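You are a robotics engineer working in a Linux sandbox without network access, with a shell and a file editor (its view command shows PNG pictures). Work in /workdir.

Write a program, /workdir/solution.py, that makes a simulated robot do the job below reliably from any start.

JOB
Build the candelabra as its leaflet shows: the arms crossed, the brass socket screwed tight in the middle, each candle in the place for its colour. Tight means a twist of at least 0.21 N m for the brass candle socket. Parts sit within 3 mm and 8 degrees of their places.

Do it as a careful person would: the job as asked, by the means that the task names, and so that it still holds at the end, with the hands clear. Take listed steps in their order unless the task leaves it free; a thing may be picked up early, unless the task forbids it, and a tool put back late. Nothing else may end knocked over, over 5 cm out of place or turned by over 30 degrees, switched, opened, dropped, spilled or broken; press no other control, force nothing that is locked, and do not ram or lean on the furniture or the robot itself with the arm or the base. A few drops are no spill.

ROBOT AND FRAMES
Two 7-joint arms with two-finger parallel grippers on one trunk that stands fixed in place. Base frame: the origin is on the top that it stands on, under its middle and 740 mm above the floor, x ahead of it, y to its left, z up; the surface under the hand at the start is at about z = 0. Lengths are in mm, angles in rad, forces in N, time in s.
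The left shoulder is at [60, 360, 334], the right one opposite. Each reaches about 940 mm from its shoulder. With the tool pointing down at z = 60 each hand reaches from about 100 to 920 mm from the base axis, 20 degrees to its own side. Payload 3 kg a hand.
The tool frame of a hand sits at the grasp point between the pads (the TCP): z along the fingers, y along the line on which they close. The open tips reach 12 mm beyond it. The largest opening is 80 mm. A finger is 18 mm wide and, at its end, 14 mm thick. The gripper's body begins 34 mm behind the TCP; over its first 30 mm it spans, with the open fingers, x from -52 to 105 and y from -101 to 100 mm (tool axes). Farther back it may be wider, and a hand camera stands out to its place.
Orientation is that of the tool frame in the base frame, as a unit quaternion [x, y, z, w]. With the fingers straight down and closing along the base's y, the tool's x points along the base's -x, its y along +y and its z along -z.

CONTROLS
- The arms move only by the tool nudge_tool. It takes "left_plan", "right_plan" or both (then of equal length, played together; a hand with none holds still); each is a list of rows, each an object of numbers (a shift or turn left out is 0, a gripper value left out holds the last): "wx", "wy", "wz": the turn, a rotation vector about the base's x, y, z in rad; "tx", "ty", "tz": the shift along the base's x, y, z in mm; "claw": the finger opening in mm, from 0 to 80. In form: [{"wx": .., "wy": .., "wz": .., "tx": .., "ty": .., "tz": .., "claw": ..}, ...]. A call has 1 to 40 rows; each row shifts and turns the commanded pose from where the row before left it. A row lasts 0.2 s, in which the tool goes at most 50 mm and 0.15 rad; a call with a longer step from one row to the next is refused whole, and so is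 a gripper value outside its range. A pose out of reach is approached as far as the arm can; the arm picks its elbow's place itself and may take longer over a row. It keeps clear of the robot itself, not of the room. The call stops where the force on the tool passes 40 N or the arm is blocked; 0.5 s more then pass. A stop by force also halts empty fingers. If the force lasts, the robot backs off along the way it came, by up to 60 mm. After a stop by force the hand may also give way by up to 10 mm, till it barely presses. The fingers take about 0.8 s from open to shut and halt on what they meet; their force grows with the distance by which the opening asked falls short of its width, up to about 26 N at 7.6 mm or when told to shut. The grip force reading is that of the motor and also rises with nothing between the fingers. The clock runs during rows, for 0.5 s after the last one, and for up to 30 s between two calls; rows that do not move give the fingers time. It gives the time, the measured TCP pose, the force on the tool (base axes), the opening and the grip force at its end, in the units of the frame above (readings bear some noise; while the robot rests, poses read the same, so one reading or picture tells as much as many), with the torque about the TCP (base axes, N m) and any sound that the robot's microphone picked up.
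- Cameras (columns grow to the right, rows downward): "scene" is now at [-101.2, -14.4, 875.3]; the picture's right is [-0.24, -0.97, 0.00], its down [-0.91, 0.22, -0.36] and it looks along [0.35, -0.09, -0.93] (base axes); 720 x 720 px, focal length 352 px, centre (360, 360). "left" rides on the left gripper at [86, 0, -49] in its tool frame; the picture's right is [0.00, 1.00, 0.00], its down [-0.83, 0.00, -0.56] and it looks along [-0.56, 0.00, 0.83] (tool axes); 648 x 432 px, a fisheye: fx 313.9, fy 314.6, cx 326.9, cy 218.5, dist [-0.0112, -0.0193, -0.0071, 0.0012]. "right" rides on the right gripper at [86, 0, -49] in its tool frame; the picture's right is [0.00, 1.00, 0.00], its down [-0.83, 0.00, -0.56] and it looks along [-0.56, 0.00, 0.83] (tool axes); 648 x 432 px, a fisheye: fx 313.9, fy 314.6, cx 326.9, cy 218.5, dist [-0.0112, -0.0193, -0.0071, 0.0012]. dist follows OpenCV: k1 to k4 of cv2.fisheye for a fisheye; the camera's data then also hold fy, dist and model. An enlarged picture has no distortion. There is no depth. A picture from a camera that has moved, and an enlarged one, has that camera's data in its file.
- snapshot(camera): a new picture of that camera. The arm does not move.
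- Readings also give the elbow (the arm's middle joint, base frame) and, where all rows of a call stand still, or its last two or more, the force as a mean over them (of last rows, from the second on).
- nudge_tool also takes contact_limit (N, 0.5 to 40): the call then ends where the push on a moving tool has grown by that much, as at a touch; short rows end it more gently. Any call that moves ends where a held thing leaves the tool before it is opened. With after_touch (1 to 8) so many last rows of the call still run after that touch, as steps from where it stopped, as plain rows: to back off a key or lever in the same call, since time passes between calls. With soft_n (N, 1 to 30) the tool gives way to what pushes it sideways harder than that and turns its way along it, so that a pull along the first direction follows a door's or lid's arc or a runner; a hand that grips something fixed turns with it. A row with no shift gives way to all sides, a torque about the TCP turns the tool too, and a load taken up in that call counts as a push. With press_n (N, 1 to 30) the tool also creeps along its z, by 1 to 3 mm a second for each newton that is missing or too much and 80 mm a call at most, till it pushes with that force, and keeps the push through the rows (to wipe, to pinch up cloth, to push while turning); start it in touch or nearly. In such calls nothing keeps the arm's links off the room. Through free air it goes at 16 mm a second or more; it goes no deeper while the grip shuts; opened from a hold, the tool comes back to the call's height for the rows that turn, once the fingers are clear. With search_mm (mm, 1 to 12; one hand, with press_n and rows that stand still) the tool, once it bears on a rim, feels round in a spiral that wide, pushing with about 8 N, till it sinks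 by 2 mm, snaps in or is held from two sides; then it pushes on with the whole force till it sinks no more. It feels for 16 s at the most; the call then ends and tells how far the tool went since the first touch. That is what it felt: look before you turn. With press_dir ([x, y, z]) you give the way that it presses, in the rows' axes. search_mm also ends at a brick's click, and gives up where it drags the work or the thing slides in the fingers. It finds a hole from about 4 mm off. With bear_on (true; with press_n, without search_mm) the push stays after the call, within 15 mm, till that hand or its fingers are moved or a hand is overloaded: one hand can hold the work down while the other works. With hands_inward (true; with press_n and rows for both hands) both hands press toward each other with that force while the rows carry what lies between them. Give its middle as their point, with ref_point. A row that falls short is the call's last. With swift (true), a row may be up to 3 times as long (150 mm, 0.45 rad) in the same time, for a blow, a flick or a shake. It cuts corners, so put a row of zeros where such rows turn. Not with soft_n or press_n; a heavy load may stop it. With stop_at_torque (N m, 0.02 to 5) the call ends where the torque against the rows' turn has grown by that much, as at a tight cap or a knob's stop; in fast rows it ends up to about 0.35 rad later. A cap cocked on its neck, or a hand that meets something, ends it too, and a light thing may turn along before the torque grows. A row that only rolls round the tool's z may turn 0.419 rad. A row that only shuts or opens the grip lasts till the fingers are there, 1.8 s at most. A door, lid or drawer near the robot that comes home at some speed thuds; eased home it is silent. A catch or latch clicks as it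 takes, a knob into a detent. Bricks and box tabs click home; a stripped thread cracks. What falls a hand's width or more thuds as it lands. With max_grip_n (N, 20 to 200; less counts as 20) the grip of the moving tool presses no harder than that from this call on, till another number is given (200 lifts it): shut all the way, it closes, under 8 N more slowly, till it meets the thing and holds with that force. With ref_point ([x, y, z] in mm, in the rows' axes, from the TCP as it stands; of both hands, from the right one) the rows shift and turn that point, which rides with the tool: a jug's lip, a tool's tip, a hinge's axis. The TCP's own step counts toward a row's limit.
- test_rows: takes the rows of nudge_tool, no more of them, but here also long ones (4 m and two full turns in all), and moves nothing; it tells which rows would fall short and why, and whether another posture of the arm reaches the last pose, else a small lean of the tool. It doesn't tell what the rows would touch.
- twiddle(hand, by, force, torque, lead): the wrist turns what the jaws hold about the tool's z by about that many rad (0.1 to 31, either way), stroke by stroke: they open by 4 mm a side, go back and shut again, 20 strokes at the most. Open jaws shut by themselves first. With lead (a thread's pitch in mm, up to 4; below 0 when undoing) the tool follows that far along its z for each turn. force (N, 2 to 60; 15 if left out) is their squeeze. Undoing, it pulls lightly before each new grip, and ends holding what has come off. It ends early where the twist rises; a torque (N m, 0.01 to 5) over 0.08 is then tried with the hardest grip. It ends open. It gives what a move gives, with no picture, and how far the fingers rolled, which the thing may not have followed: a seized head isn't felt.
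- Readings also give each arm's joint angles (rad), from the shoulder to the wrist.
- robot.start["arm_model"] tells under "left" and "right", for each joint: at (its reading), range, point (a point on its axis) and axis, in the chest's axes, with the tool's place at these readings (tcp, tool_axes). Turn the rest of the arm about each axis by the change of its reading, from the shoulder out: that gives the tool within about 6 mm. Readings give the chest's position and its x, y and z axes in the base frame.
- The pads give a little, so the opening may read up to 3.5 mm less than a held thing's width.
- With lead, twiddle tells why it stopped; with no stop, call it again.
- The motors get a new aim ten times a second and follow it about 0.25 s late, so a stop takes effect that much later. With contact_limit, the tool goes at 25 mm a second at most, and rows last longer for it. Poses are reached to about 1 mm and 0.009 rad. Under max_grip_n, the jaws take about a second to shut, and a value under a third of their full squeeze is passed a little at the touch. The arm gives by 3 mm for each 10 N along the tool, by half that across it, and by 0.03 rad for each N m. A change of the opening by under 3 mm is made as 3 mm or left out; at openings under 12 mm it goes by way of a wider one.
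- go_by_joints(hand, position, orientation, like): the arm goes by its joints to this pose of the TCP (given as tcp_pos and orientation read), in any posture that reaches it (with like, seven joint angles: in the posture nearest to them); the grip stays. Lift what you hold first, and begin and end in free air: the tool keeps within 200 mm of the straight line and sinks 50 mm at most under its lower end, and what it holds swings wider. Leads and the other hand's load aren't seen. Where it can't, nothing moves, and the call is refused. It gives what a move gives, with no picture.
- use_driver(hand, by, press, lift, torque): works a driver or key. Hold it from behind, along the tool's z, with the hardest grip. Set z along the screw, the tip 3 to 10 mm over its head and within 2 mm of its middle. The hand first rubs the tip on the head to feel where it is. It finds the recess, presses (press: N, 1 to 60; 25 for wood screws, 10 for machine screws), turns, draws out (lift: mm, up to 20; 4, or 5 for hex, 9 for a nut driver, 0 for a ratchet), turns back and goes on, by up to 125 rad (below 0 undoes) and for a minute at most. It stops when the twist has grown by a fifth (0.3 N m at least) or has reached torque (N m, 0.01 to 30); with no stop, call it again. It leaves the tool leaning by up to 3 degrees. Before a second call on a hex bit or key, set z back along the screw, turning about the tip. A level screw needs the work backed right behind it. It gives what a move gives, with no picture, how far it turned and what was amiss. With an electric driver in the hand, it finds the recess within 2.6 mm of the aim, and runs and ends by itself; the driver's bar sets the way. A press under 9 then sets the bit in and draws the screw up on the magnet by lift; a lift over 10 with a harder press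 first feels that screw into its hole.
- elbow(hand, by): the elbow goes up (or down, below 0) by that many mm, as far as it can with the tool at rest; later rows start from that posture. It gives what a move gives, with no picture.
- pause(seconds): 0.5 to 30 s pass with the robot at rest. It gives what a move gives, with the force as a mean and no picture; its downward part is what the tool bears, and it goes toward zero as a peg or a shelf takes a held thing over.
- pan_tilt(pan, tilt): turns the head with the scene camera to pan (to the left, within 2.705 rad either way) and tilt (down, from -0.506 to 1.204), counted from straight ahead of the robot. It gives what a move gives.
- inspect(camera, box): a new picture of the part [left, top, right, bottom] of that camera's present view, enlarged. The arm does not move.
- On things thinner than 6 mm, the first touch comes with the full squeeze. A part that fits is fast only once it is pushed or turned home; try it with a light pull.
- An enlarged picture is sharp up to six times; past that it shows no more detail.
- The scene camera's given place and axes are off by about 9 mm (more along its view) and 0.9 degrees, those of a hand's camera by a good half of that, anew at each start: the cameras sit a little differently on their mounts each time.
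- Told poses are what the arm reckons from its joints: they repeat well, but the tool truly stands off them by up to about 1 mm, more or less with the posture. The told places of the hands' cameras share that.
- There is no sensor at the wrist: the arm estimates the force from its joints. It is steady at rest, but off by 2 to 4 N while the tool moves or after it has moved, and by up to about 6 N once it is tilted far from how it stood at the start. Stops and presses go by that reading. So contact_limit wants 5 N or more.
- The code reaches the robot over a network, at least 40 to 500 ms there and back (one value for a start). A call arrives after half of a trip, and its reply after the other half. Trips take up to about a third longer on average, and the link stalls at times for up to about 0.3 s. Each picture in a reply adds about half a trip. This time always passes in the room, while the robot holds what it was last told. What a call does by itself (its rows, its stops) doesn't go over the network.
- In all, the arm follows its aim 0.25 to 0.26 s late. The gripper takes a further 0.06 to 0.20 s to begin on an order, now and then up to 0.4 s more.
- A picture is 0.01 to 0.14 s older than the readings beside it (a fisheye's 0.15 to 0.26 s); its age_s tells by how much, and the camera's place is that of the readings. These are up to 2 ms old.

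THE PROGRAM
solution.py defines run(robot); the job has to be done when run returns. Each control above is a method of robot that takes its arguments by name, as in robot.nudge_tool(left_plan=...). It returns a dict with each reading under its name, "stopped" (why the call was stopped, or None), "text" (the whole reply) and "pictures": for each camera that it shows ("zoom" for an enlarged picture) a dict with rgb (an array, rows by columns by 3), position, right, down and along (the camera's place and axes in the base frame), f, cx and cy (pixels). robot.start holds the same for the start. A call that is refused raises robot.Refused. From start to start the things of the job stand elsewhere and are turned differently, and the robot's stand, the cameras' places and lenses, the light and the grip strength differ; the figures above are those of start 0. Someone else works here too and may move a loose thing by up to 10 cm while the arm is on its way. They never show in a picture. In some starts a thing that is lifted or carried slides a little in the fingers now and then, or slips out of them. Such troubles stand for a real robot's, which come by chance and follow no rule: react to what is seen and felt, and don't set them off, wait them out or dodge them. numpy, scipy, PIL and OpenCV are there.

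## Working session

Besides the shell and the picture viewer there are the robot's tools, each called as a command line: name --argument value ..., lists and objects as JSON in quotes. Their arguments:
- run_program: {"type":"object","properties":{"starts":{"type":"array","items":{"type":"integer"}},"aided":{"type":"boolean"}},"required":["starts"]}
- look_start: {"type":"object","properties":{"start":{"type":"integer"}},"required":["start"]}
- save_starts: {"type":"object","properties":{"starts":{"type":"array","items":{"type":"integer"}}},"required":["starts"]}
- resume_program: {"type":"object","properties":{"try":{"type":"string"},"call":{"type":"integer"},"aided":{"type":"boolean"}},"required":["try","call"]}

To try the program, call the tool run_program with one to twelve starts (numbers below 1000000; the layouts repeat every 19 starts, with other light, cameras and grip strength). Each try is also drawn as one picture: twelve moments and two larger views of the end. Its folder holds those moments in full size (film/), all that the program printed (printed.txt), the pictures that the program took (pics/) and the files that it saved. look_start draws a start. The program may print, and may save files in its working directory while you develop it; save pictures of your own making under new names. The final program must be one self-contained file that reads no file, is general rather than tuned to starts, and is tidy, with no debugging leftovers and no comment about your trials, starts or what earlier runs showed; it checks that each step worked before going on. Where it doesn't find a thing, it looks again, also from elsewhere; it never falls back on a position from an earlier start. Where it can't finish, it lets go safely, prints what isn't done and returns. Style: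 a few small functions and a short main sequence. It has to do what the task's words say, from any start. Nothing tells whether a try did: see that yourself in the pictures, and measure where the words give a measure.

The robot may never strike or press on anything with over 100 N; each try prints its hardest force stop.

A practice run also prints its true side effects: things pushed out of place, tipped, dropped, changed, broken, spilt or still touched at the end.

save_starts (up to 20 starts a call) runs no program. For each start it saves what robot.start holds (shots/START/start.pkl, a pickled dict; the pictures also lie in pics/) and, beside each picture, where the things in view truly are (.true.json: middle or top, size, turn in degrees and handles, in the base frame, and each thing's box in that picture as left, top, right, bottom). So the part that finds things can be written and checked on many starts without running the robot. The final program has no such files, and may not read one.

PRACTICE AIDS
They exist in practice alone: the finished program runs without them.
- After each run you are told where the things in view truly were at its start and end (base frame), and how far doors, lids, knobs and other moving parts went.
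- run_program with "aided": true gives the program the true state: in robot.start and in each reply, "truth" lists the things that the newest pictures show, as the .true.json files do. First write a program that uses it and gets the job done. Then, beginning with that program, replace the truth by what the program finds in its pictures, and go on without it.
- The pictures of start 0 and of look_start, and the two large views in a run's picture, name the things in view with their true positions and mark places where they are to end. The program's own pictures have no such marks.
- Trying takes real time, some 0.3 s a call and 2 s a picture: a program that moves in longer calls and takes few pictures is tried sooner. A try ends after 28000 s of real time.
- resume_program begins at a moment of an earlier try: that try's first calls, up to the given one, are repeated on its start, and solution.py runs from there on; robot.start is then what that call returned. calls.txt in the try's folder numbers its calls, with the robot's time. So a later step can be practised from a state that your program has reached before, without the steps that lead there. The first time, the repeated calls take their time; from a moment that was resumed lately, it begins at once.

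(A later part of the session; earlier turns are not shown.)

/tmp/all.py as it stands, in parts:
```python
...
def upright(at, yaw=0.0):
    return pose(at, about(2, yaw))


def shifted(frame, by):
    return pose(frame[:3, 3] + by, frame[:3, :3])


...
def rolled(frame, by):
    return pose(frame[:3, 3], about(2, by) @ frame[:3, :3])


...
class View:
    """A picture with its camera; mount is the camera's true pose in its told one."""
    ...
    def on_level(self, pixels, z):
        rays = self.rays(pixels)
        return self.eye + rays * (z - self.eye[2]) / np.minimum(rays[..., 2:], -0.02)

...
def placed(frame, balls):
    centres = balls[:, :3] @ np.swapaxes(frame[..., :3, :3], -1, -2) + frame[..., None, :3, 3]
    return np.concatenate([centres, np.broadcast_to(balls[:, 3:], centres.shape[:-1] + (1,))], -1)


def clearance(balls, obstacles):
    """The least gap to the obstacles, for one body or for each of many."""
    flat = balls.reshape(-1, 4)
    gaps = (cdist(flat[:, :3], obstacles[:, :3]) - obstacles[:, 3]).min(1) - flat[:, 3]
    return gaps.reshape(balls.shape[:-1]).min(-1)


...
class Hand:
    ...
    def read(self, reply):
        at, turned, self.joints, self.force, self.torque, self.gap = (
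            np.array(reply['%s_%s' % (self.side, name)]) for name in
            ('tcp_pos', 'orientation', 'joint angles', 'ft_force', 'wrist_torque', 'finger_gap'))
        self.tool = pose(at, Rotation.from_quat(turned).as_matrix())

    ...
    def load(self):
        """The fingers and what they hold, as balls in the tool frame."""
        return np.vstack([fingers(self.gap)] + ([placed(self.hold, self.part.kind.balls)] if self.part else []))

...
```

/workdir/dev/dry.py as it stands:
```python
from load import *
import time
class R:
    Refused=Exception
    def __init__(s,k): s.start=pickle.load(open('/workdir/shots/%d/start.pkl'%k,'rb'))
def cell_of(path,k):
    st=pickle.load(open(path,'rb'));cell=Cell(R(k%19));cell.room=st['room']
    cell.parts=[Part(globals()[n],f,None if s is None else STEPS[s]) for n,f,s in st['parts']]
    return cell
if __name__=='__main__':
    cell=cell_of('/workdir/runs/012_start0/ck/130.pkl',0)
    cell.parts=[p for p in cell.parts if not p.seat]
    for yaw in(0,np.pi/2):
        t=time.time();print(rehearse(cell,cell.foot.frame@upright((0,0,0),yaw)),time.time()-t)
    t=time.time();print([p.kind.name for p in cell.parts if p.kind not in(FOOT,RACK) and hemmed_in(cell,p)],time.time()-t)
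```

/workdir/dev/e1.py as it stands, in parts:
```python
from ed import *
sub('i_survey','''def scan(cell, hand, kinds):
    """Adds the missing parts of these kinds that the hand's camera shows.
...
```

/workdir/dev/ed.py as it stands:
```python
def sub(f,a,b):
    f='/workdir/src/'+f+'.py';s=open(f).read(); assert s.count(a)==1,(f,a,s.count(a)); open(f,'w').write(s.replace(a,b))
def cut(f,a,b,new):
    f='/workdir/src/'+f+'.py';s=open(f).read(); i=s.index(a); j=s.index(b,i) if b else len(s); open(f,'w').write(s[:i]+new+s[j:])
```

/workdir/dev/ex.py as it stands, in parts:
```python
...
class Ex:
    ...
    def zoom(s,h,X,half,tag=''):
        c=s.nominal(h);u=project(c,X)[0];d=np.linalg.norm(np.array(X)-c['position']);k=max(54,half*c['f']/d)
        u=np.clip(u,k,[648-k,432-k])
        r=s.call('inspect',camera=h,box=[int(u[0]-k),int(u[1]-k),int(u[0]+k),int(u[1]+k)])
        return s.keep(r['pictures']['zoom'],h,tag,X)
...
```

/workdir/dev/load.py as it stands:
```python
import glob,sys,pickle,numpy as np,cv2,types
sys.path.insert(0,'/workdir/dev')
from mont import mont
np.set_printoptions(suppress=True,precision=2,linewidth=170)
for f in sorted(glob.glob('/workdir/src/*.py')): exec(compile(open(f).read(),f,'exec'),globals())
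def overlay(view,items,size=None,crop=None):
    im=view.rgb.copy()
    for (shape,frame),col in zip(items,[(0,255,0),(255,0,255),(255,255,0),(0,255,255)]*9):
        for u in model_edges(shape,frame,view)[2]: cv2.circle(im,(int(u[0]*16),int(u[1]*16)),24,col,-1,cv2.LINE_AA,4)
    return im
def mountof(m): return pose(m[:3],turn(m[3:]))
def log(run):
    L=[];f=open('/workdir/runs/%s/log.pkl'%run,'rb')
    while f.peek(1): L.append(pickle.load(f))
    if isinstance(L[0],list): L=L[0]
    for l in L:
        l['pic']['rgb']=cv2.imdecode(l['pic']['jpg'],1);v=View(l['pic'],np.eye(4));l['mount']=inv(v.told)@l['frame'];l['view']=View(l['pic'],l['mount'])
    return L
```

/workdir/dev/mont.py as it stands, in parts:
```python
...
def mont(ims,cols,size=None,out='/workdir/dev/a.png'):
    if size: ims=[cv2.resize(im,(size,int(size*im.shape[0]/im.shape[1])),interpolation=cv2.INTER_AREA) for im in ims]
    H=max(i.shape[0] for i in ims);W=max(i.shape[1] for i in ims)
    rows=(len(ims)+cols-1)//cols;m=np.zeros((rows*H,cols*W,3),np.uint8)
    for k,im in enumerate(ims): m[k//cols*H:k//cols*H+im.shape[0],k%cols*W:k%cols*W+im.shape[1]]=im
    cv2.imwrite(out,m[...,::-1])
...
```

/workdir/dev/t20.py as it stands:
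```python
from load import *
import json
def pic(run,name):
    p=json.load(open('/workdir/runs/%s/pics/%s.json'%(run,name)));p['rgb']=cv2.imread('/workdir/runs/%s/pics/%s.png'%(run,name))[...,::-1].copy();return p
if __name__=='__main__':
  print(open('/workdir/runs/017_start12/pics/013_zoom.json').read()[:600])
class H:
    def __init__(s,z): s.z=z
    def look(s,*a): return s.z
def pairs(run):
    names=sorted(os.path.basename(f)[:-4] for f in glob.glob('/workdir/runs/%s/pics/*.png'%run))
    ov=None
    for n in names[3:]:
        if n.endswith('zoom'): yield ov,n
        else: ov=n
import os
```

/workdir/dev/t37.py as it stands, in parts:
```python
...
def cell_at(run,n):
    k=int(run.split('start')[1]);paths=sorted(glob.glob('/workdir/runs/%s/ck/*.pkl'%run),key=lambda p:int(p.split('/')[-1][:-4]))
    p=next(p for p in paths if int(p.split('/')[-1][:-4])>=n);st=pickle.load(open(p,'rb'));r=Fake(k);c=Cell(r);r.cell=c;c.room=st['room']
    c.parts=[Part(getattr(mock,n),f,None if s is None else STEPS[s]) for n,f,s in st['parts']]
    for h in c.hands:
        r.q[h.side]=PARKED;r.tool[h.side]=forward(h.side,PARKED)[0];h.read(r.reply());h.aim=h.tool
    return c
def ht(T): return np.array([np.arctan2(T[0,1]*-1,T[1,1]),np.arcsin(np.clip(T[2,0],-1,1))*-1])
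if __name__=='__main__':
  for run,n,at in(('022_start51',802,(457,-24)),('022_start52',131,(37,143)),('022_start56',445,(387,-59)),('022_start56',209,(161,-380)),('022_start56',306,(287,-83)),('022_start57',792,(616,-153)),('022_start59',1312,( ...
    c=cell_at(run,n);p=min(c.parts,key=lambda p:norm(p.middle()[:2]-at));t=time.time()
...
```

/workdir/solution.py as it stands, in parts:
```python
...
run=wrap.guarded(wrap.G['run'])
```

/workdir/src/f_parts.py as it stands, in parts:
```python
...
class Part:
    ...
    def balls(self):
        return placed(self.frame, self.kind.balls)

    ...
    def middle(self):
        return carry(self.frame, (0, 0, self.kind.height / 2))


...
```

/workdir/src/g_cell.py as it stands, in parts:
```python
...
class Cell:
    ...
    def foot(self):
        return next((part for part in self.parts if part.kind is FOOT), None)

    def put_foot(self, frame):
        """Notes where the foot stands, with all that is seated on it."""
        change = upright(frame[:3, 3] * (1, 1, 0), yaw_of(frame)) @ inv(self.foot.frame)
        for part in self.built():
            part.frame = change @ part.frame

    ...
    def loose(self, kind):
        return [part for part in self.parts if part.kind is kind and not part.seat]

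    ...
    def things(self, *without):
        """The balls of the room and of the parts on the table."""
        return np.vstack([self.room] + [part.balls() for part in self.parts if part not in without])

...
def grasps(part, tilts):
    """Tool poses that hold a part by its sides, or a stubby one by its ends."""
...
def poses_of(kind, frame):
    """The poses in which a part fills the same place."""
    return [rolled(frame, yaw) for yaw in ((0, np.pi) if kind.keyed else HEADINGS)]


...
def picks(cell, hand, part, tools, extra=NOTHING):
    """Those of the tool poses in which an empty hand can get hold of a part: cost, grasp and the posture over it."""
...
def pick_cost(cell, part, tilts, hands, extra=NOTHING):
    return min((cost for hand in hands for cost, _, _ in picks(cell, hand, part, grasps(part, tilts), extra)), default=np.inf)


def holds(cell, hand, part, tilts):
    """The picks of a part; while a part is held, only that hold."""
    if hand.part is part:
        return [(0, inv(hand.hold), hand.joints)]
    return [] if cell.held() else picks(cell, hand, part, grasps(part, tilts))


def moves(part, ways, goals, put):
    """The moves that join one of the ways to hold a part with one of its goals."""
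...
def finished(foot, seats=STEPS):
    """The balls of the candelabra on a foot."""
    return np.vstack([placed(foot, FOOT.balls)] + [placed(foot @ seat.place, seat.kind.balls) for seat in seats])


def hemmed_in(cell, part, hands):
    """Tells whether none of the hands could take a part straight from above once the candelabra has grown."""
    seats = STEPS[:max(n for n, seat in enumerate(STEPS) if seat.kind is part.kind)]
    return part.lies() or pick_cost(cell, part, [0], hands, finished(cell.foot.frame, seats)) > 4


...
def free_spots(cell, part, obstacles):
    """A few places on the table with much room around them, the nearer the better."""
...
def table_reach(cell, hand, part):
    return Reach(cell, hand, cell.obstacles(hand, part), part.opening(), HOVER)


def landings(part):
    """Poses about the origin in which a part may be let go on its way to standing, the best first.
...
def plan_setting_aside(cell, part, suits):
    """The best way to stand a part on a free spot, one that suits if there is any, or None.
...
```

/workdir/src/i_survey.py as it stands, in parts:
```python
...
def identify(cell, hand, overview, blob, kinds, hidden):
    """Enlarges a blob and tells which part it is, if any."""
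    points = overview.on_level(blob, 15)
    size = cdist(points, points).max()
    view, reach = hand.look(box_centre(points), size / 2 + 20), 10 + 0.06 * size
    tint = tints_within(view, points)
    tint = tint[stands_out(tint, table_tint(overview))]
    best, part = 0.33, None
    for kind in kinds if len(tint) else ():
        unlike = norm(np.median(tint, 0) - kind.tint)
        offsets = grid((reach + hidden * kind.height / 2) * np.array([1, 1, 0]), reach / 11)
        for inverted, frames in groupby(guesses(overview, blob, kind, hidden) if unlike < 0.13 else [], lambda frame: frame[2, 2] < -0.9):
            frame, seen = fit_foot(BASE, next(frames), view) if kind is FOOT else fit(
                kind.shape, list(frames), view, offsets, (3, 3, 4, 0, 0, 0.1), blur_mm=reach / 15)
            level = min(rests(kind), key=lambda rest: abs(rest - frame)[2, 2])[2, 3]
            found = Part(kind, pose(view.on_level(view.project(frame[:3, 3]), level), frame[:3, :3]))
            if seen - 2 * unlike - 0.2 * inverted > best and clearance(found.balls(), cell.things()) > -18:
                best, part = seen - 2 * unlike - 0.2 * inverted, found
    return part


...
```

```bash
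cd /workdir; cat src/b_shapes.py src/c_vision.py
```

```text
# ---------------------------------------------------------------- shapes of the parts

def ring(radius, z):
    """Points and tangents of a level circle."""
    angle = np.linspace(0, 2 * np.pi, int(np.clip(4 * radius, 24, 60)), endpoint=False)
    c, s = np.cos(angle), np.sin(angle)
    return np.c_[radius * c, radius * s, z + 0 * c], np.c_[-s, c, 0 * c]


def line(start, end):
    count = int(np.clip(norm(end - start), 8, 30))
    return np.linspace(start, end, count + 4)[2:-2], np.tile(unit(end - start), (count, 1))


def joined(edges):
    return tuple(map(np.vstack, zip(*edges)))


class Turned:
    """A round solid. Outside and bore are profiles of (radius, height); rims are its sharp circles."""

    def __init__(self, outside, rims, bore=((0, 0),)):
        self.outside, self.bore = np.array(outside, float).T, np.array(bore, float).T
        self.rims = joined([ring(*rim) for rim in rims])

    def holds(self, points):
        radius, z = norm(points[..., :2], axis=-1), points[..., 2]
        outer = np.interp(z, *self.outside[::-1], left=0, right=0)
        return (radius < outer - 0.15) & (radius > np.interp(z, *self.bore[::-1]) - 0.01)

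    def edges(self, eye):
        """The rims, and the outline where the lines of sight graze the solid."""
        z = np.linspace(*self.outside[1, [0, -1]], 26)[1:-1]
        below, radius, above = (np.interp(z + dz, *self.outside[::-1]) for dz in (-0.01, 0, 0.01))
        slope = (above - below) / 0.02
        cosine = (radius + slope * (eye[2] - z)) / max(norm(eye[:2]), 1e-6)
        z, radius, slope, cosine = (np.tile(v[abs(cosine) < 1], 2) for v in (z, radius, slope, cosine))
        angle = np.arctan2(eye[1], eye[0]) + np.arccos(cosine) * np.repeat([1, -1], len(z) // 2)
        points = np.c_[radius * np.cos(angle), radius * np.sin(angle), z]
        tangents = unit(np.cross(np.c_[np.cos(angle), np.sin(angle), -slope], eye - points))
        return joined([self.rims, (points, tangents)])


class Block:
    """A box around the z axis. Only the edges of its top are looked for."""

    def __init__(self, length, width, bottom, top):
        self.low, self.high = np.array([-length / 2, -width / 2, bottom]), np.array([length / 2, width / 2, top])
        corners = self.high * np.array([(1, 1, 1), (-1, 1, 1), (-1, -1, 1), (1, -1, 1)])
        self.lines = joined(map(line, corners, np.roll(corners, 1, 0)))

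    def holds(self, points):
        return ((points > self.low + 0.05) & (points < self.high - 0.05)).all(-1)

    def edges(self, eye):
        return self.lines


class Sheet:
    """A leaning sheet that stands on the y axis. Its bottom edge and the lower part of its sides are looked for."""

    def __init__(self, width, slant):
        left = np.array([0, width / 2, 0])
        self.lines = joined([line(left, 0 * left), line(-left, 0 * left), line(left, left + slant / 2), line(-left, slant / 2 - left)])

    def holds(self, points):
        return np.zeros(points.shape[:-1], bool)

    def edges(self, eye):
        return self.lines


class Compound:
    """Solids in a row, each given with its place along x."""

    def __init__(self, *pieces):
        self.pieces = [(solid, np.array([x, 0, 0])) for solid, x in pieces]

    def holds(self, points):
        return np.any([solid.holds(points - at) for solid, at in self.pieces], 0)

    def edges(self, eye):
        found = [(solid.edges(eye - at), at) for solid, at in self.pieces]
        return joined([(points + at, tangents) for (points, tangents), at in found])


def socket_shape(cup, mouth):
    return Turned([(11.5, 0), (11.5, 3), (8, 6), (8, 11), (cup - 0.9, 15), (cup, 19), (cup, 36.3), (cup + 1, 38.5), (cup + 1, 40)],
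                  [(11.5, 0), (11.5, 3), (8, 6), (4.2, 0), (cup - 0.9, 15), (cup + 1, 40), (mouth, 40)],
                  [(4.2, 0), (4.2, 14), (0, 14.1), (0, 18), (mouth - 1, 18.1), (mouth - 1, 38), (mouth, 40)])


def bead_shape(face, belly, height):
    z = np.linspace(0, height, 13)
    radius = np.sqrt(belly ** 2 - (belly ** 2 - face ** 2) * (2 * z / height - 1) ** 2)
    return Turned(np.c_[radius, z], product((face, 6.33), (0, height)), [(6.33, 0)])


def arm_shape(reach):
    return Compound((HUB, 0), (Block(9.7, 9.7, 5, 9), 0), (Block(2 * reach, 10.6, 0, 8.3), 0), (ARM_END, reach), (ARM_END, -reach))


BASE = Turned([(54.7, 0), (54.7, 5.7), (46, 11), (44.2, 13.6), (20, 22), (14, 26), (15, 29.5)], [(54.7, 5.7), (44.25, 13.6), (15, 29.5)])
THREAD = Turned([(3.98, 120), (3.98, 132.3), (3, 134)], [(3, 134)])
HUB = Turned([(13.96, 0), (13.96, 9)], [(13.96, 0), (13.96, 9)])
PIN = Turned([(3.96, 3), (3.96, 14.3), (2.8, 16)], [(2.8, 16)])
ARM_END = Turned([(12, 0), (12, 8.2), (11.3, 9), (3.96, 9.01), (3.96, 23.3), (2.8, 25)], [(11.9, 0), (11.55, 8.6), (2.8, 25)])
DISH = Turned([(22.9, 0), (22.9, 9)], [(22.92, 9), (21.57, 9), (4.54, 3)], [(4.5, 0), (4.5, 3), (21.6, 3.5), (21.6, 9)])
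RING = Turned([(11.9, 0), (11.9, 11.5), (11.45, 12)], [(11.87, 0.2), (11.44, 12), (6.81, 12)], [(6.4, 11.5), (6.81, 12)])
TAPER = Compound((Turned([(10.28, 0), (10.28, 77.9)], [(10.28, 0)]), 0), (Turned([(10.28, 77.9), (3.34, 90)], [(3.34, 90)]), 0),
                 (Turned([(0.63, 90), (0.63, 97.9)], [(0.63, 97.9)]), 0))
STEM = Compound((Block(8.82, 8.82, 29.5, 119.5), 0), (THREAD, 0))
SLANT = np.array([160, 0, 277])
LEAFLET = Sheet(425, SLANT)
# ---------------------------------------------------------------- fitting shapes to pictures

class View:
    """A picture with its camera; mount is the camera's true pose in its told one."""

    def __init__(self, picture, mount):
        axes = np.column_stack([picture['right'], picture['down'], picture['along']])
        self.told = pose(picture['position'], Rotation.from_matrix(axes).as_matrix())
        self.frame = self.told @ mount
        self.eye = self.frame[:3, 3]
        self.rgb = picture['rgb']
        self.focus = np.array([picture['f'], picture.get('fy', picture['f'])])
        self.centre = np.array([picture['cx'], picture['cy']])
        self.fisheye = picture['dist'] if picture.get('model') == 'fisheye' else None
        self.blurs = {}
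        self.cover = np.zeros((0, 4))

    def bent(self, angle):
        """Distance from the picture's centre, in focal lengths, of a ray at this angle."""
        if self.fisheye is None:
            return np.tan(np.minimum(angle, 1.5))
        return angle * (1 + sum(k * angle ** (2 * n + 2) for n, k in enumerate(self.fisheye)))

    def project(self, points):
        local = (points - self.eye) @ self.frame[:3, :3]
        if self.fisheye is None:
            return self.centre + self.focus * local[..., :2] / np.maximum(local[..., 2:], 1)
        angle = np.arctan2(norm(local[..., :2], axis=-1, keepdims=True), local[..., 2:])
        return self.centre + self.focus * unit(local[..., :2]) * self.bent(np.minimum(angle, 1.35))

    def rays(self, pixels):
        flat = (pixels - self.centre) / self.focus
        angles = np.linspace(0, 1.35, 2000)
        angle = np.interp(norm(flat, axis=-1, keepdims=True), self.bent(angles), angles)
        return np.concatenate([unit(flat) * np.sin(angle), np.cos(angle)], -1) @ self.frame[:3, :3].T

    def on_level(self, pixels, z):
        rays = self.rays(pixels)
        return self.eye + rays * (z - self.eye[2]) / np.minimum(rays[..., 2:], -0.02)

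    def shows(self, pixels):
        return ((pixels > 2) & (pixels < np.array(self.rgb.shape[1::-1]) - 3)).all(-1)

    def covered(self, points):
        """Marks the points that lie in or behind a ball of the cover."""
        rays, centres = unit(points - self.eye), self.cover[:, :3] - self.eye
        depth = np.clip(rays @ centres.T, 0, norm(points - self.eye, axis=1, keepdims=True))
        return (norm(depth[..., None] * rays[:, None] - centres, axis=2) < self.cover[:, 3]).any(1)

    def pixels_per_mm(self, point):
        return self.focus[0] / norm(point - self.eye)

    def edge_map(self, blur):
        """The structure tensor (xx, xy, yy) of the colours, scaled to the height of a step."""
        blur = round(max(blur, 0.8), 1)
        if blur not in self.blurs:
            smooth = cv2.GaussianBlur(self.rgb.astype(np.float32), (0, 0), blur) * (1.25 * np.hypot(blur, 0.8))
            dx, dy = (cv2.Sobel(smooth, -1, a, 1 - a, ksize=1) for a in (1, 0))
            self.blurs[blur] = np.dstack([(a * b).mean(2) for a, b in ((dx, dx), (dx, dy), (dy, dy))])
        return self.blurs[blur]

    def contrast(self, pixels, normals, blur):
        """Height of the step in colour across the normals, less that along them."""
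        maps = pixels.astype(np.float32)
        xx, xy, yy = cv2.split(cv2.remap(self.edge_map(blur), maps, None, cv2.INTER_LINEAR))
        nx, ny = normals[..., 0], normals[..., 1]
        across = np.maximum(xx * nx * nx + 2 * xy * nx * ny + yy * ny * ny, 0)
        return np.maximum(np.sqrt(across) - 1.5 * np.sqrt(np.maximum(xx + yy - across, 0)), 0)


def model_edges(shape, frame, view):
    """The shape's edges that the view shows: points, tangents, pixels and normals in the picture."""
    eye = carry(inv(frame), view.eye)
    points, tangents = shape.edges(eye)
    hidden = shape.holds(points[:, None] + np.geomspace(0.6, 90, 24)[:, None] * unit(eye - points)[:, None]).any(1)
    points, tangents = carry(frame, points[~hidden]), tangents[~hidden] @ frame[:3, :3].T
    pixels = view.project(points)
    along = unit(view.project(points + 0.01 * tangents) - pixels)
    keep = view.shows(pixels) & ~view.covered(points)
    return points[keep], tangents[keep], pixels[keep], along[keep, ::-1] * (1, -1)


def likely_poses(shape, frames, view, offsets, blur_mm, count):
    """The few shifted frames whose edges fall best on edges of the picture."""
    peaks = []
    for frame in frames:
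        points, _, _, normals = model_edges(shape, frame, view)
        if len(points) < 12:
            continue
        every = slice(None, None, len(points) // 120 + 1)
        blur = blur_mm * view.pixels_per_mm(frame[:3, 3])
        contrast = np.vstack([view.contrast(view.project(points[every] + some[:, None]), normals[every], blur)
                              for some in np.array_split(offsets, len(offsets) // 4000 + 1)])
        score = (contrast / (contrast + 15)).mean(1)
        for _ in range(count):
            best = score.argmax()
            peaks.append((score[best], shifted(frame, offsets[best])))
            score[norm(offsets - offsets[best], axis=1) <= 3 * blur_mm] = -1
    return [frame for score, frame in sorted(peaks, key=lambda peak: -peak[0])[:count] if score > 0]


def edge_residuals(shape, frame, view, window):
    """For each model edge: its distance from the nearest strong edge, and how a move changes that."""
    points, tangents, pixels, normals = model_edges(shape, frame, view)
    if not len(points):
        return np.zeros(0), np.zeros((0, 6))
    scale = view.pixels_per_mm(frame[:3, 3])
    width = max(window * scale, 2)
    steps = np.linspace(-width, width, 25)
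    contrast = view.contrast(pixels[:, None] + steps[:, None] * normals[:, None], normals[:, None], 0.12 * scale)
    before, here, after = contrast[:, :-2], contrast[:, 1:-1], contrast[:, 2:]
    merit = np.sqrt(here) * np.exp(-(steps[1:-1] / width) ** 2) * ((here >= before) & (here >= after) & (here > 6))
    pick = np.arange(len(points)), merit.argmax(1)
    bend = np.minimum(before - 2 * here + after, -1e-6)[pick]
    found = steps[pick[1] + 1] + (steps[1] - steps[0]) * np.clip(0.5 * (before - after)[pick] / bend, -1, 1)
    planes = unit(np.cross(view.rays(pixels + found[:, None] * normals), tangents))
    distance = np.where(merit[pick] > 0, ((points - view.eye) * planes).sum(1), 99)
    return distance, np.hstack([planes, np.cross(points - frame[:3, 3], planes)])


def refine(shape, frame, views, slack, axes=np.eye(3), coarse=()):
    """Moves the frame till its edges fit. Slack tells how far it may shift along and turn about the axes."""
    freedom = np.kron(np.eye(2), axes) * slack
    grain = max(1.0, 4 / min(view.pixels_per_mm(frame[:3, 3]) for view in views))
    moved, weight = np.zeros(6), np.zeros(1)
    for window in grain * np.array([*coarse, 0.9, 0.7, 0.5, 0.4, 0.4]):
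        distance, slope = map(np.concatenate, zip(*(edge_residuals(shape, frame, v, window) for v in views)))
        if len(distance) < 12:
            return frame, 0.0
        slope, step = slope @ freedom, np.zeros(6)
        for _ in range(3):
            weight = 1 / (1 + ((distance + slope @ step) / (0.4 * window)) ** 2) ** 2
            trust = weight / 0.3 ** 2
            step = -np.linalg.solve((slope.T * trust) @ slope + np.eye(6), slope.T @ (trust * distance) + moved)
        moved += step
        change = freedom @ step
        frame = pose(frame[:3, 3] + change[:3], turn(change[3:]) @ frame[:3, :3])
    return frame, weight.mean()


def fit(shape, frames, view, offsets, slack, axes=np.eye(3), blur_mm=0.4, coarse=()):
    """Searches the offsets from the frames for the shape. Gives its pose and the share of its edges seen."""
    found = [refine(shape, frame, [view], slack, axes, coarse) for frame in likely_poses(shape, frames, view, offsets, blur_mm, 3)]
    return max(found, key=lambda result: result[1], default=(frames[0], 0.0))
```

```bash
cd /workdir/dev; ls ../runs/022_start50 ../runs/022_start51; awk '$1>=520 && $1<=600' ../runs/022_start50/log.txt | grep -v "go_by\|nudge\|oracle" | cut -c1-150 | head -30; cat mont.py; cat t23.py | head -20
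```

```text
../runs/022_start50:
calls.txt
ck
film
film.png
log.pkl
log.txt
ov
pics
printed.txt
solution.py

../runs/022_start51:
calls.txt
ck
film
film.png
log.pkl
log.txt
ov
pics
printed.txt
solution.py
 523  721.1|    fit sighted ROUND_BEAD pic 523 [230.46 -44.28  68.38] yaw 0.948 lean 0.004 moved [-0.74  0.04 -4.52] seen 0.05
 523  721.1| PRINT Setback: the round bead is not in its place
 523  721.1| RECOVER 
 523  721.1| CHECKPOINT 523 recover
 527  725.3|    fit fit_foot peg pic 527 [229.77 -44.47   0.24] yaw 0.948 lean 0.012 moved [-1.43 -0.16  0.24] seen 0.45
 531  729.7|    fit orient_arm LONG_ARM pic 531 [230.56 -44.1   63.84] yaw 0.925 lean 0.000 moved [ 0.79  0.38 -0.06] seen 0.56
 531  729.7| FILL 2 round bead
 535  734.6|    blob [ 196.06 -500.14] 0.0 ('drip pan', '[ 195.68 -502.95    0.  ] yaw 0.000 lean 0.000', '0.78')
 536  734.6|    blob [ 275.21 -490.47] 0.0 ('drip pan', '[ 275.3  -493.05    0.  ] yaw 0.000 lean 0.000', '0.84')
 537  734.6|    blob [ 283.43 -324.96] 0.0 ('drip pan', '[ 282.26 -327.83    9.  ] yaw 0.000 lean 3.142', '0.65')
 538  734.6|    blob [ 370.   -488.27] 0.0 ('drip pan', '[ 372.44 -491.11    0.  ] yaw -0.000 lean 0.000', '0.81')
 539  734.6|    blob [ 353.76 -412.04] 0.0 ('silver socket', '[ 350.97 -401.57    0.  ] yaw -0.000 lean 0.000', '0.67')
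 540  734.6|    blob [ 374.54 -305.12] 0.0 ('silver socket', '[ 370.8  -300.73    0.  ] yaw 0.000 lean 0.000', '0.75')
 541  734.6|    blob [ 433.85 -415.43] 0.0 ('silver socket', '[ 427.   -404.48    0.  ] yaw -0.000 lean 0.000', '0.59')
 542  734.6|    blob [ 384.27 -191.69] 0.0 ('drip pan', '[ 387.72 -189.99    0.  ] yaw 0.000 lean 0.000', '0.77')
 543  734.6|    blob [431.92 -97.75] 0.0 ('silver socket', '[ 425.33 -104.4    -0.  ] yaw 0.000 lean 0.000', '0.56')
 544  734.6|    blob [420.78 -12.51] 0.0 ('brass collar', '[422.42  -8.52  -0.  ] yaw 0.000 lean 0.000', '0.62')
 548  750.0|    blob [  39.6  -420.02] 0.0 None
 549  750.0|    blob [  62.76 -444.56] 0.0 None
 553  756.0|    blob [  5.19 -11.38] 0.0 None
 554  756.0|    blob [-14.11   5.7 ] 0.0 None
 561  771.4|    blob [156.69 166.38] 0.0 ('short arm', '[151.4  165.11   0.  ] yaw 2.336 lean 0.000', '0.54')
 562  771.4|    blob [413.84 404.16] 0.0 ('brass socket', '[410.89 400.35  -0.  ] yaw 0.000 lean 0.000', '0.73')
 563  771.4|    fit fit_foot peg pic 563 [391.26 143.27  14.36] yaw -0.000 lean 0.008 moved [-20.34 -19.36  14.36] seen 0.09
 563  771.4|    blob [409.58 164.48] 0.0 ('rack', '[407.79 162.13  -0.  ] yaw 1.631 lean 0.000', '0.68')
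 564  771.4|    fit candles_in ORANGE pic 564 [413.13  70.16   4.8 ] yaw 1.631 lean 0.000 moved [-0.21 -0.13 -0.2 ] seen 0.60
 564  771.4|    fit candles_in ORANGE pic 564 [410.1  116.33   5.04] yaw 1.631 lean 0.000 moved [-0.46  0.12  0.04] seen 0.43
 564  771.4|    fit candles_in ORANGE pic 564 [407.52 162.16   4.94] yaw 1.631 lean 0.000 moved [-0.27  0.03 -0.06] seen 0.52
 564  771.4|    fit candles_in ORANGE pic 564 [404.81 207.85   4.94] yaw 1.631 lean 0.000 moved [-0.2  -0.19 -0.06] seen 0.36
 564  771.4|    fit candles_in ORANGE pic 564 [402.25 254.1    4.99] yaw 1.631 lean 0.000 moved [ 0.    0.14 -0.01] seen 0.42
import sys,pickle,cv2,numpy as np
def mont(ims,cols,size=None,out='/workdir/dev/a.png'):
    if size: ims=[cv2.resize(im,(size,int(size*im.shape[0]/im.shape[1])),interpolation=cv2.INTER_AREA) for im in ims]
    H=max(i.shape[0] for i in ims);W=max(i.shape[1] for i in ims)
    rows=(len(ims)+cols-1)//cols;m=np.zeros((rows*H,cols*W,3),np.uint8)
    for k,im in enumerate(ims): m[k//cols*H:k//cols*H+im.shape[0],k%cols*W:k%cols*W+im.shape[1]]=im
    cv2.imwrite(out,m[...,::-1])
if __name__=='__main__':
    L=pickle.load(open(sys.argv[1]+'/log.pkl','rb'))
    mont([l['pic']['rgb'] for l in L if l['tag'] in sys.argv[4:]],int(sys.argv[2]),int(sys.argv[3]))
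from dry import *
def cellk(a):
    path=sorted(glob.glob('/workdir/runs/%s/ck/*.pkl'%a),key=lambda p:int(p.split('/')[-1][:-4]))[0];c=cell_of(path,int(a.split('start')[1]))
    for h in c.hands: h.joints=PARKED;h.tool=forward(h.side,PARKED)[0]
    return c
def ht(T):
    return round(np.arctan2(T[0,1]*-1,T[1,1]),2),round(np.arcsin(np.clip(T[2,0],-1,1))*-1,2)
if __name__=='__main__':
  for a,kind in(('017_start8',ROUND_BEAD),('017_start14',SHORT_ARM),('017_start7',LONG_ARM),('017_start3',LONG_ARM)):
    c=cellk(a);p=c.loose(kind)[0];print(a,p.frame[:2,3],yaw_of(p.frame))
    for h in c.hands:
        for cost,g,q in sorted(picks(c,h,p,TILTS),key=lambda x:x[0])[:6]:
            T=p.frame@g;tool,arm=forward(h.side,q);ob=np.vstack([TABLE,c.obstacles(h)])
            print(' ',h.side,round(cost,1),ht(T),q,'room %.0f own %.0f'%(clearance(np.vstack([arm,placed(tool,PALM)]),ob),own_room(h.side,tool,arm)))
```

```bash
cd /workdir/dev; head -14 ../runs/022_start52/calls.txt | cut -c1-150; ls ../runs/022_start52/pics | head -30; cat > t39.py <<'E'
from t20 import *
def zooms_at(run,xy,tol=12):
    for f in sorted(glob.glob('/workdir/runs/%s/pics/*zoom.json'%run)):
        p=json.load(open(f))
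        R=np.column_stack([p['right'],p['down'],p['along']]);e=np.array(p['position']);d=R@np.array([(360-p['cx'])/p['f'],(360-p['cy'])/p['f'],1]) if 0 else R[:,2]
        pt=e+d*(8-e[2])/d[2]
        if norm(pt[:2]-xy)<tol: yield os.path.basename(f)[:-5],pt,e
if __name__=='__main__':
    ims=[]
    for run,xy in(('022_start52',(290,-296)),('022_start50',(282,-328)),('022_start51',(456,-25))):
        for n,pt,e in zooms_at(run,xy,22):
            print(run,n,pt,e);im=pic(run,n)['rgb'];cv2.putText(im,run[-2:]+' '+n,(5,30),0,1,(255,255,0),2);ims.append(im)
    mont(ims[:12],4,400)
E
python t39.py
```

```text
1 2.1 s nudge_tool
2 4.0 s nudge_tool
3 6.9 s go_by_joints
4 7.4 s test_rows
5 9.0 s go_by_joints
6 10.5 s pause
7 10.9 s snapshot
8 13.7 s go_by_joints
9 15.2 s pause
10 15.5 s snapshot
11 16.2 s inspect
12 16.8 s inspect
13 17.4 s inspect
14 18.0 s inspect
000_left.json
000_left.png
000_right.json
000_right.png
000_scene.json
000_scene.png
008_right.json
008_right.png
012_right.json
012_right.png
013_zoom.json
013_zoom.png
014_zoom.json
014_zoom.png
015_zoom.json
015_zoom.png
016_zoom.json
016_zoom.png
017_zoom.json
017_zoom.png
018_zoom.json
018_zoom.png
020_zoom.json
020_zoom.png
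021_zoom.json
021_zoom.png
022_zoom.json
022_zoom.png
023_zoom.json
023_zoom.png
022_start51 462_zoom [476.56 -25.12   8.  ] [308.7 -88.2 273.3]
022_start51 464_zoom [445.44 -36.18   8.  ] [307.5 -88.1 226.2]
022_start51 465_zoom [445.59 -36.14   8.  ] [307.6 -88.1 226.2]
022_start51 470_zoom [447.3  -35.51   8.  ] [308.1 -87.7 229.1]
022_start51 517_zoom [438.62 -21.62   8.  ] [ 318.2 -107.3  226.7]
022_start51 518_zoom [438.41 -21.83   8.  ] [ 318.1 -107.4  226.6]
022_start51 523_zoom [440.32 -21.49   8.  ] [ 318.8 -107.9  228.8]
022_start51 559_zoom [459.83 -18.18   8.  ] [ 312.5 -101.9  256.3]
022_start51 632_zoom [452.7  -29.53   8.  ] [309.7 -94.9 240.5]
```

```bash
cd /workdir/dev; cat > t39.py <<'E'
from t20 import *
def zooms_at(run,xy,tol=12):
    for f in sorted(glob.glob('/workdir/runs/%s/pics/*zoom.json'%run)):
        p=json.load(open(f));p['rgb']=None
        v=View(p,np.eye(4));W=p.get('width',None)
        pt=v.on_level(np.array([p.get('width',720)/2,p.get('height',720)/2]),8)
        if norm(pt[:2]-xy)<tol: yield os.path.basename(f)[:-5],pt,v.eye
if __name__=='__main__':
    print(open('/workdir/runs/022_start52/pics/015_zoom.json').read(),cv2.imread('/workdir/runs/022_start52/pics/015_zoom.png').shape, len(glob.glob('/workdir/runs/022_start52/pics/*.png')))
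    ims=[]
    for run,xy in(('022_start52',(290,-296)),('022_start50',(282,-328)),('022_start51',(456,-25))):
        for n,pt,e in zooms_at(run,xy,22):
            print(run,n,pt,e);im=pic(run,n)['rgb'];cv2.putText(im,run[-2:]+' '+n,(5,30),0,1,(255,255,0),2);ims.append(im)
    mont(ims[:12],4,400)
E
python t39.py
```

```text
{"position": [297.7, -249.0, 445.7], "right": [-0.4263, 0.9045, 0.0045], "down": [0.8771, 0.4121, 0.2466], "along": [0.2213, 0.109, -0.9691], "f": 1609.7, "cx": 504.0, "cy": 877.3, "age_s": 0.159} (648, 648, 3) 147
022_start52 015_zoom [ 288.32 -292.54    8.  ] [ 297.7 -249.   445.7]
022_start52 108_zoom [ 286.65 -291.16    8.  ] [ 297.5 -248.1  446. ]
022_start52 362_zoom [ 287.57 -291.24    8.  ] [ 297.5 -248.1  446. ]
022_start50 016_zoom [ 277.77 -333.94    8.  ] [ 296.3 -248.2  445.8]
022_start50 107_zoom [ 277.89 -332.78    8.  ] [ 296.8 -247.9  446. ]
022_start50 589_zoom [ 276.58 -334.13    8.  ] [ 296.5 -248.1  446.2]
022_start51 470_zoom [473.55 -30.45   8.  ] [308.1 -87.7 229.1]
022_start51 819_zoom [471.88 -30.42   8.  ] [ 310.6 -129.5  445.7]
022_start51 859_zoom [464.71 -39.24   8.  ] [311.3 131.2 445.8]
022_start51 922_zoom [468.78 -41.49   8.  ] [244.8 221.7 446.6]
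```

View /workdir/dev/a.png

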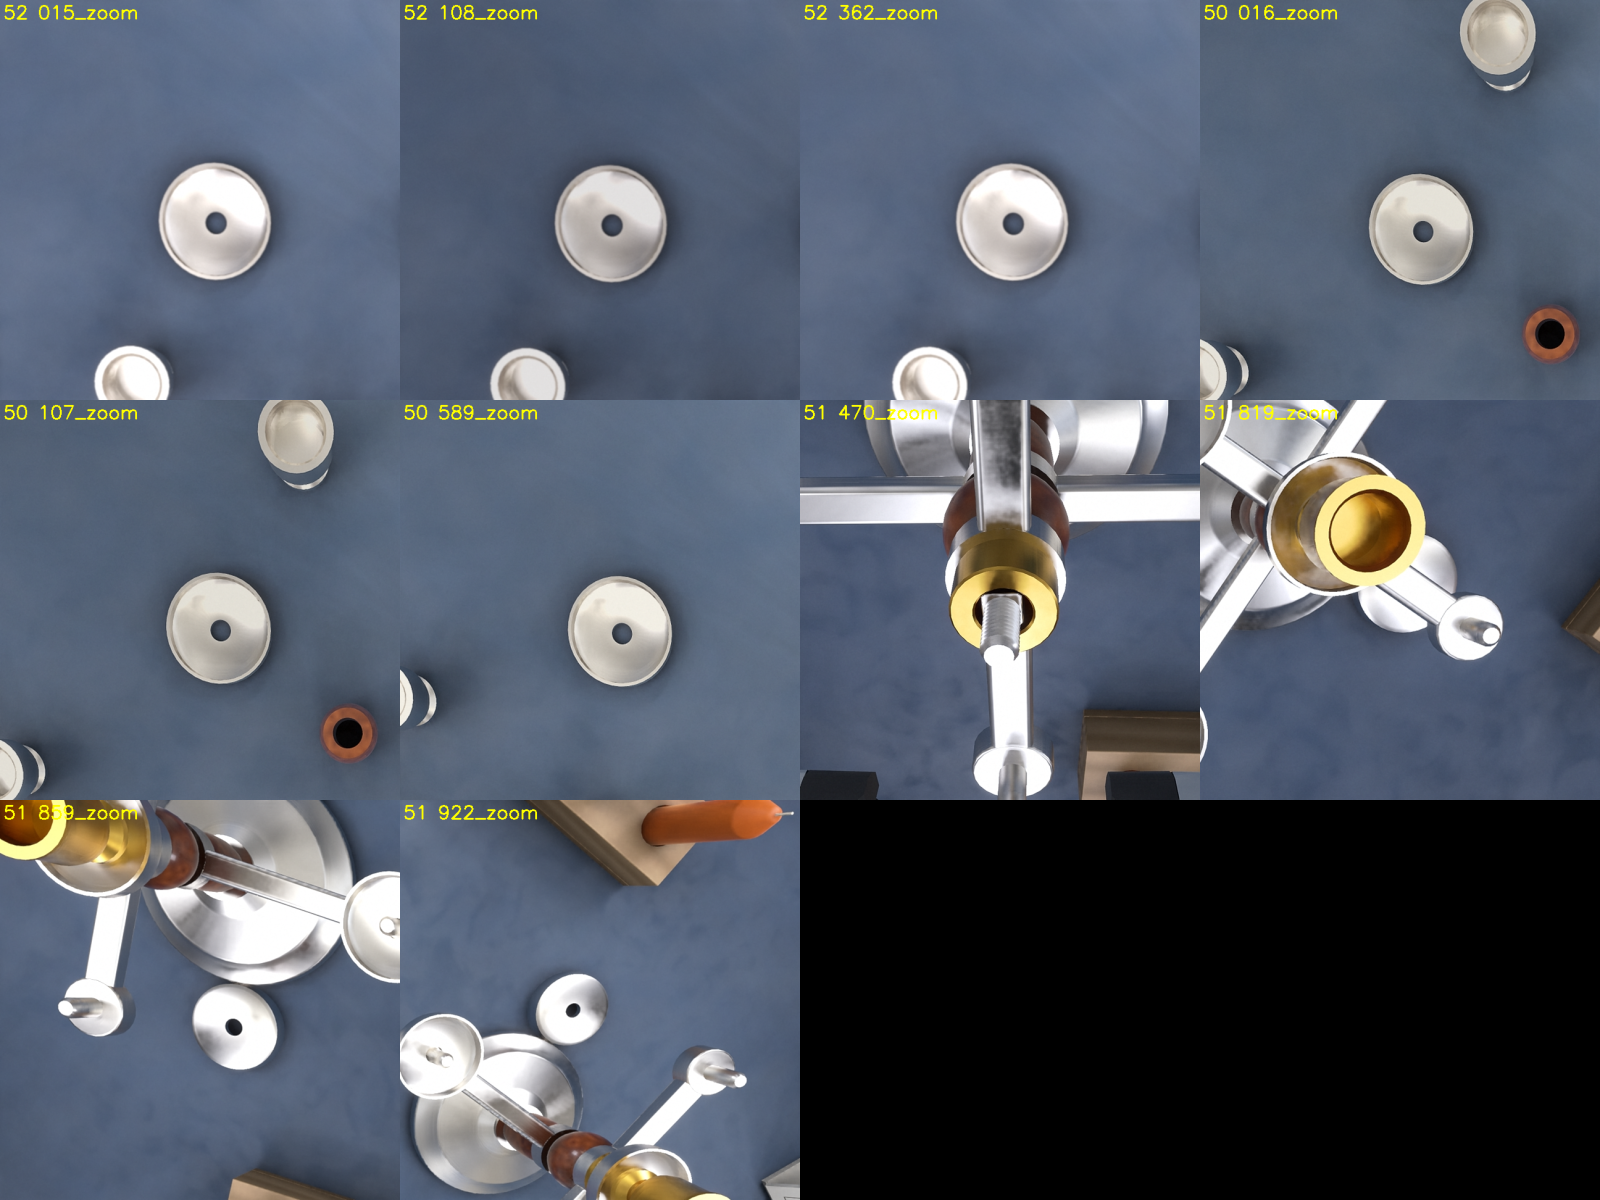

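```bash
cd /workdir/dev; cat > e2.py <<'E'
from ed import *
sub('i_survey','''    """Enlarges a blob and tells which part it is, if any."""''','''    """Enlarges a blob and tells which part it is, if any. A part is unlikely to be upside down unless it was handled."""''')
sub('i_survey','''        unlike = norm(np.median(tint, 0) - kind.tint)
''','''        unlike = norm(np.median(tint, 0) - kind.tint)
        doubt = 0.2 if cell.handled and cell.handled.kind is kind else 0.5
''')
sub('i_survey','''            if seen - 2 * unlike - 0.2 * inverted > best and clearance(found.balls(), cell.things()) > -18:
                best, part = seen - 2 * unlike - 0.2 * inverted, found
''','''            merit = seen - 2 * unlike - doubt * inverted
            if merit > best and clearance(found.balls(), cell.things()) > -18:
                best, part = merit, found
''')
E
python e2.py; awk '$1>=100 && $1<=330' ../runs/022_start55/log.txt | grep -E "SET_ASIDE|TAKE|DRAG|PRINT|INJECT" | cut -c1-150; cat > t40.py <<'E'
from t37 import *
c=cell_at('022_start55',0);c.put_foot(upright((250,100,0),2.09))
for k,xy in((LONG_BEAD,(190,-80)),(ROUND_BEAD,(470,20))): c.loose(k)[0].frame=upright((*xy,0))
p=min(c.loose(PAN),key=lambda p:norm(p.middle()[:2]-(196,-292)));p.frame=upright((270,-100,0))
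p=c.loose(BRASS_SOCKET)[0];print(p.frame)
for by in((0,0,0),(0,-70,0),(70,0,0)):
    p.frame=shifted(p.frame,by)
    print(p.middle(),pick_cost(c,p,TILTS,c.hands))
    for h in c.hands:
        print(h.side,[(round(float(cost),1),ht(p.frame@g).round(2).tolist(),round(float(g[2,1]),1)) for cost,g,q in sorted(picks(c,h,p,grasps(p,TILTS)),key=lambda x:x[0])])
    t=time.time();m=plan_setting_aside(c,p,lambda f:not hemmed_in(c,Part(p.kind,f),c.hands));print(m and (m.cost,m.goal),time.time()-t)
E
OMP_NUM_THREADS=1 python -u t40.py
```

```text
 134  165.1| SET_ASIDE foot [155.26 -65.94   0.  ] yaw 0.019 lean 0.000
 138  165.1| TAKE left foot cost 1.5 at [155.26 -65.94] -> [250. 100.   0.]
 157  212.2| SET_ASIDE long bead [167.13 247.6    0.  ] yaw -0.000 lean 0.000
 163  226.4| TAKE right long bead cost 2.2 at [167.13 247.6 ] -> [430.  20.   0.]
 176  249.4| PRINT Setback: the right arm did not get through
 186  257.8| TAKE right long bead cost 0.5 at [166.81 247.42] -> [250.1   98.24  80.  ]
 197  275.9| SET_ASIDE round bead [187.48 184.53   0.  ] yaw 0.000 lean 0.000
 201  275.9| TAKE right round bead cost 2.9 at [187.48 184.53] -> [190. -80.   0.]
 217  310.1| SET_ASIDE drip pan [ 196.43 -291.96    0.  ] yaw 0.000 lean 0.000
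 224  318.5| TAKE left drip pan cost 3.2 at [ 196.43 -291.96] -> [430.   0.   0.]
 245  358.4| SET_ASIDE brass socket [312.24  14.36  15.  ] yaw -1.697 lean 1.571
 249  358.4| TAKE left brass socket cost 4.7 at [312.24  14.36] -> [249.84 -22.52  15.  ]
 262  396.6| SET_ASIDE brass socket [249.84 -22.52  15.  ] yaw 0.397 lean 1.571
 266  396.6| TAKE left brass socket cost 5.8 at [249.84 -22.52] -> [ 270. -100.    0.]
 285  428.9| SET_ASIDE long arm [ 67.06 122.61   0.  ] yaw -3.131 lean 0.000
 287  428.9| TAKE left long arm cost 4.2 at [ 67.06 122.61] -> [490. 300.   0.]
 308  490.7| TAKE left long arm cost 2.9 at [490. 300.] -> [250.43  98.21  90.  ]
[[ -0.13   0.    -0.99 312.24]
 [ -0.99  -0.     0.13  14.36]
 [  0.     1.     0.    15.  ]
 [  0.     0.     0.     1.  ]]
[292.4   16.88  15.  ] inf
right []
left []
None 0.05949115753173828
[292.4  -53.12  15.  ] 2.3264032818213214
right [(2.7, [1.44, -0.0], 1.0), (2.7, [1.44, -0.25], 1.0), (3.1, [1.44, -0.5], 1.0), (3.4, [-1.7, -0.25], -1.0), (3.4, [-1.7, -0.0], -1.0), (3.7, [-1.7, 0.25], -1.0), (3.7, [1.44, 0.25], 1.0), (4.1, [1.44, -0.7], 1.0), (4.7, [-1.7, -0.5], -1.0), (5.5, [-1.7, 0.5], -1.0), (5.6, [1.44, 0.5], 1.0), (6.0, [-1.7, -0.7], -1.0)]
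left [(2.3, [-1.7, -0.0], -1.0), (2.6, [-1.7, -0.25], -1.0), (2.8, [-1.7, 0.25], -1.0), (3.2, [1.44, -0.0], 1.0), (3.4, [1.44, -0.25], 1.0), (3.8, [1.44, 0.25], 1.0), (3.8, [1.44, -0.5], 1.0), (3.9, [-1.7, -0.5], -1.0), (4.8, [1.44, -0.7], 1.0), (5.0, [-1.7, -0.7], -1.0), (5.3, [1.44, 0.5], 1.0), (5.8, [-1.7, 0.5], -1.0)]
None 24.060009002685547
[362.4  -53.12  15.  ] 2.0762595593841
right [(2.1, [1.44, -0.0], 1.0), (2.4, [1.44, -0.25], 1.0), (3.0, [-1.7, -0.0], -1.0), (3.1, [-0.13, 0.0], 0.0), (3.2, [1.44, 0.25], 1.0), (3.2, [3.02, -0.0], -0.0), (3.2, [1.44, -0.5], 1.0), (3.4, [-1.7, -0.25], -1.0), (3.5, [-0.13, -0.25], 0.0), (3.5, [-1.7, 0.25], -1.0), (3.7, [3.02, 0.25], -0.0), (3.8, [-0.13, 0.25], 0.0), (3.8, [-0.13, -0.5], 0.0), (3.9, [3.02, -0.25], -0.0), (3.9, [-1.7, 0.5], -1.0), (4.1, [3.02, 0.5], -0.0), (5.0, [1.44, -0.7], 1.0), (5.8, [-1.7, -0.5], -1.0), (6.1, [1.44, 0.5], 1.0)]
left [(2.1, [-1.7, -0.0], -1.0), (2.6, [-1.7, 0.25], -1.0), (2.8, [1.44, -0.25], 1.0), (2.9, [-1.7, -0.25], -1.0), (3.0, [-0.13, 0.0], 0.0), (3.1, [1.44, -0.0], 1.0), (3.2, [3.02, -0.0], -0.0), (3.3, [-1.7, 0.5], -1.0), (3.4, [-0.13, -0.25], 0.0), (3.6, [-0.13, 0.25], 0.0), (3.7, [3.02, 0.25], -0.0), (3.7, [3.02, -0.25], -0.0), (3.7, [-0.13, -0.5], 0.0), (3.7, [1.44, -0.5], 1.0), (3.8, [1.44, 0.25], 1.0), (4.0, [3.02, 0.5], -0.0), (4.9, [3.02, -0.9], -0.0), (5.1, [-1.7, -0.5], -1.0), (5.7, [1.44, -0.7], 1.0), (6.1, [1.44, 0.5], 1.0)]
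None 23.901156902313232
```

```bash
cd /workdir/dev; cat >> t40.py <<'E'
print([(q.kind.name,q.middle()[:2].round().tolist()) for q in c.parts])
obstacles = np.vstack([c.things(p)] + [finished(c.foot.frame, STEPS[:4])])
ways={h:holds(c,h,p,TILTS) for h in c.hands}
for spot in free_spots(c,p,obstacles):
    out=[]
    for landing in landings(p):
        goals = [rolled(shifted(landing, spot), yaw) for yaw in HEADINGS]
        goals = [goal for goal in goals if clearance(placed(goal, p.kind.balls), obstacles) > 8]
        out.append(min([m.cost for h in c.hands for m in moves(p,ways[h],goals,table_reach(c,h,p))]+[99]))
    best=99
    for goal in goals[::2]:
        q=Part(p.kind,goal);gs=poses_of(q.kind, shifted(landings(q)[0], q.middle() * (1, 1, 0)))
        best=min([best]+[m.cost for h in c.hands for m in moves(q,picks(c,h,q,grasps(q,TILTS)),gs,table_reach(c,h,q))])
    print(spot,np.round(out,1),'stand there %.1f'%best,'hemmed',hemmed_in(c,Part(p.kind,upright(spot)),c.hands))
E
sed -i 's/^    t=time.time();m=plan_setting/    #/' t40.py;  OMP_NUM_THREADS=1 python -u t40.py | tail -13
```

```text
[('foot', [250.0, 100.0]), ('drip pan', [255.0, -457.0]), ('drip pan', [270.0, -100.0]), ('drip pan', [251.0, -374.0]), ('drip pan', [172.0, -208.0]), ('silver socket', [231.0, -164.0]), ('silver socket', [346.0, -376.0]), ('silver socket', [286.0, -219.0]), ('silver socket', [345.0, -265.0]), ('drip pan', [348.0, -129.0]), ('brass socket', [362.0, -53.0]), ('brass collar', [351.0, 19.0]), ('long bead', [190.0, -80.0]), ('round bead', [470.0, 20.0]), ('short arm', [401.0, 418.0]), ('rack', [395.0, 227.0]), ('orange candle', [449.0, 153.0]), ('cream candle', [421.0, 190.0]), ('red candle', [394.0, 227.0]), ('orange candle', [367.0, 264.0]), ('cream candle', [340.0, 301.0]), ('long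 arm', [67.0, 123.0])]
[410 -20   0] [99.   2.8] stand there 99.0 hemmed False
[490 300   0] [99.   2.7] stand there 9.4 hemmed False
[ 290 -160    0] [99.   3.2] stand there 99.0 hemmed False
[410  60   0] [99.   2.8] stand there 99.0 hemmed False
[510  80   0] [99.   3.4] stand there 99.0 hemmed False
[510 -40   0] [99.  5.] stand there 99.0 hemmed False
[510 220   0] [99.   4.1] stand there 99.0 hemmed True
[ 350 -200    0] [99.   4.4] stand there 99.0 hemmed False
[230 -20   0] [99.   2.3] stand there 8.5 hemmed False
[ 310 -320    0] [99.   2.6] stand there 99.0 hemmed False
[ 210 -120    0] [99.   4.9] stand there 99.0 hemmed False
[430 340   0] [99.   2.7] stand there 99.0 hemmed False
```

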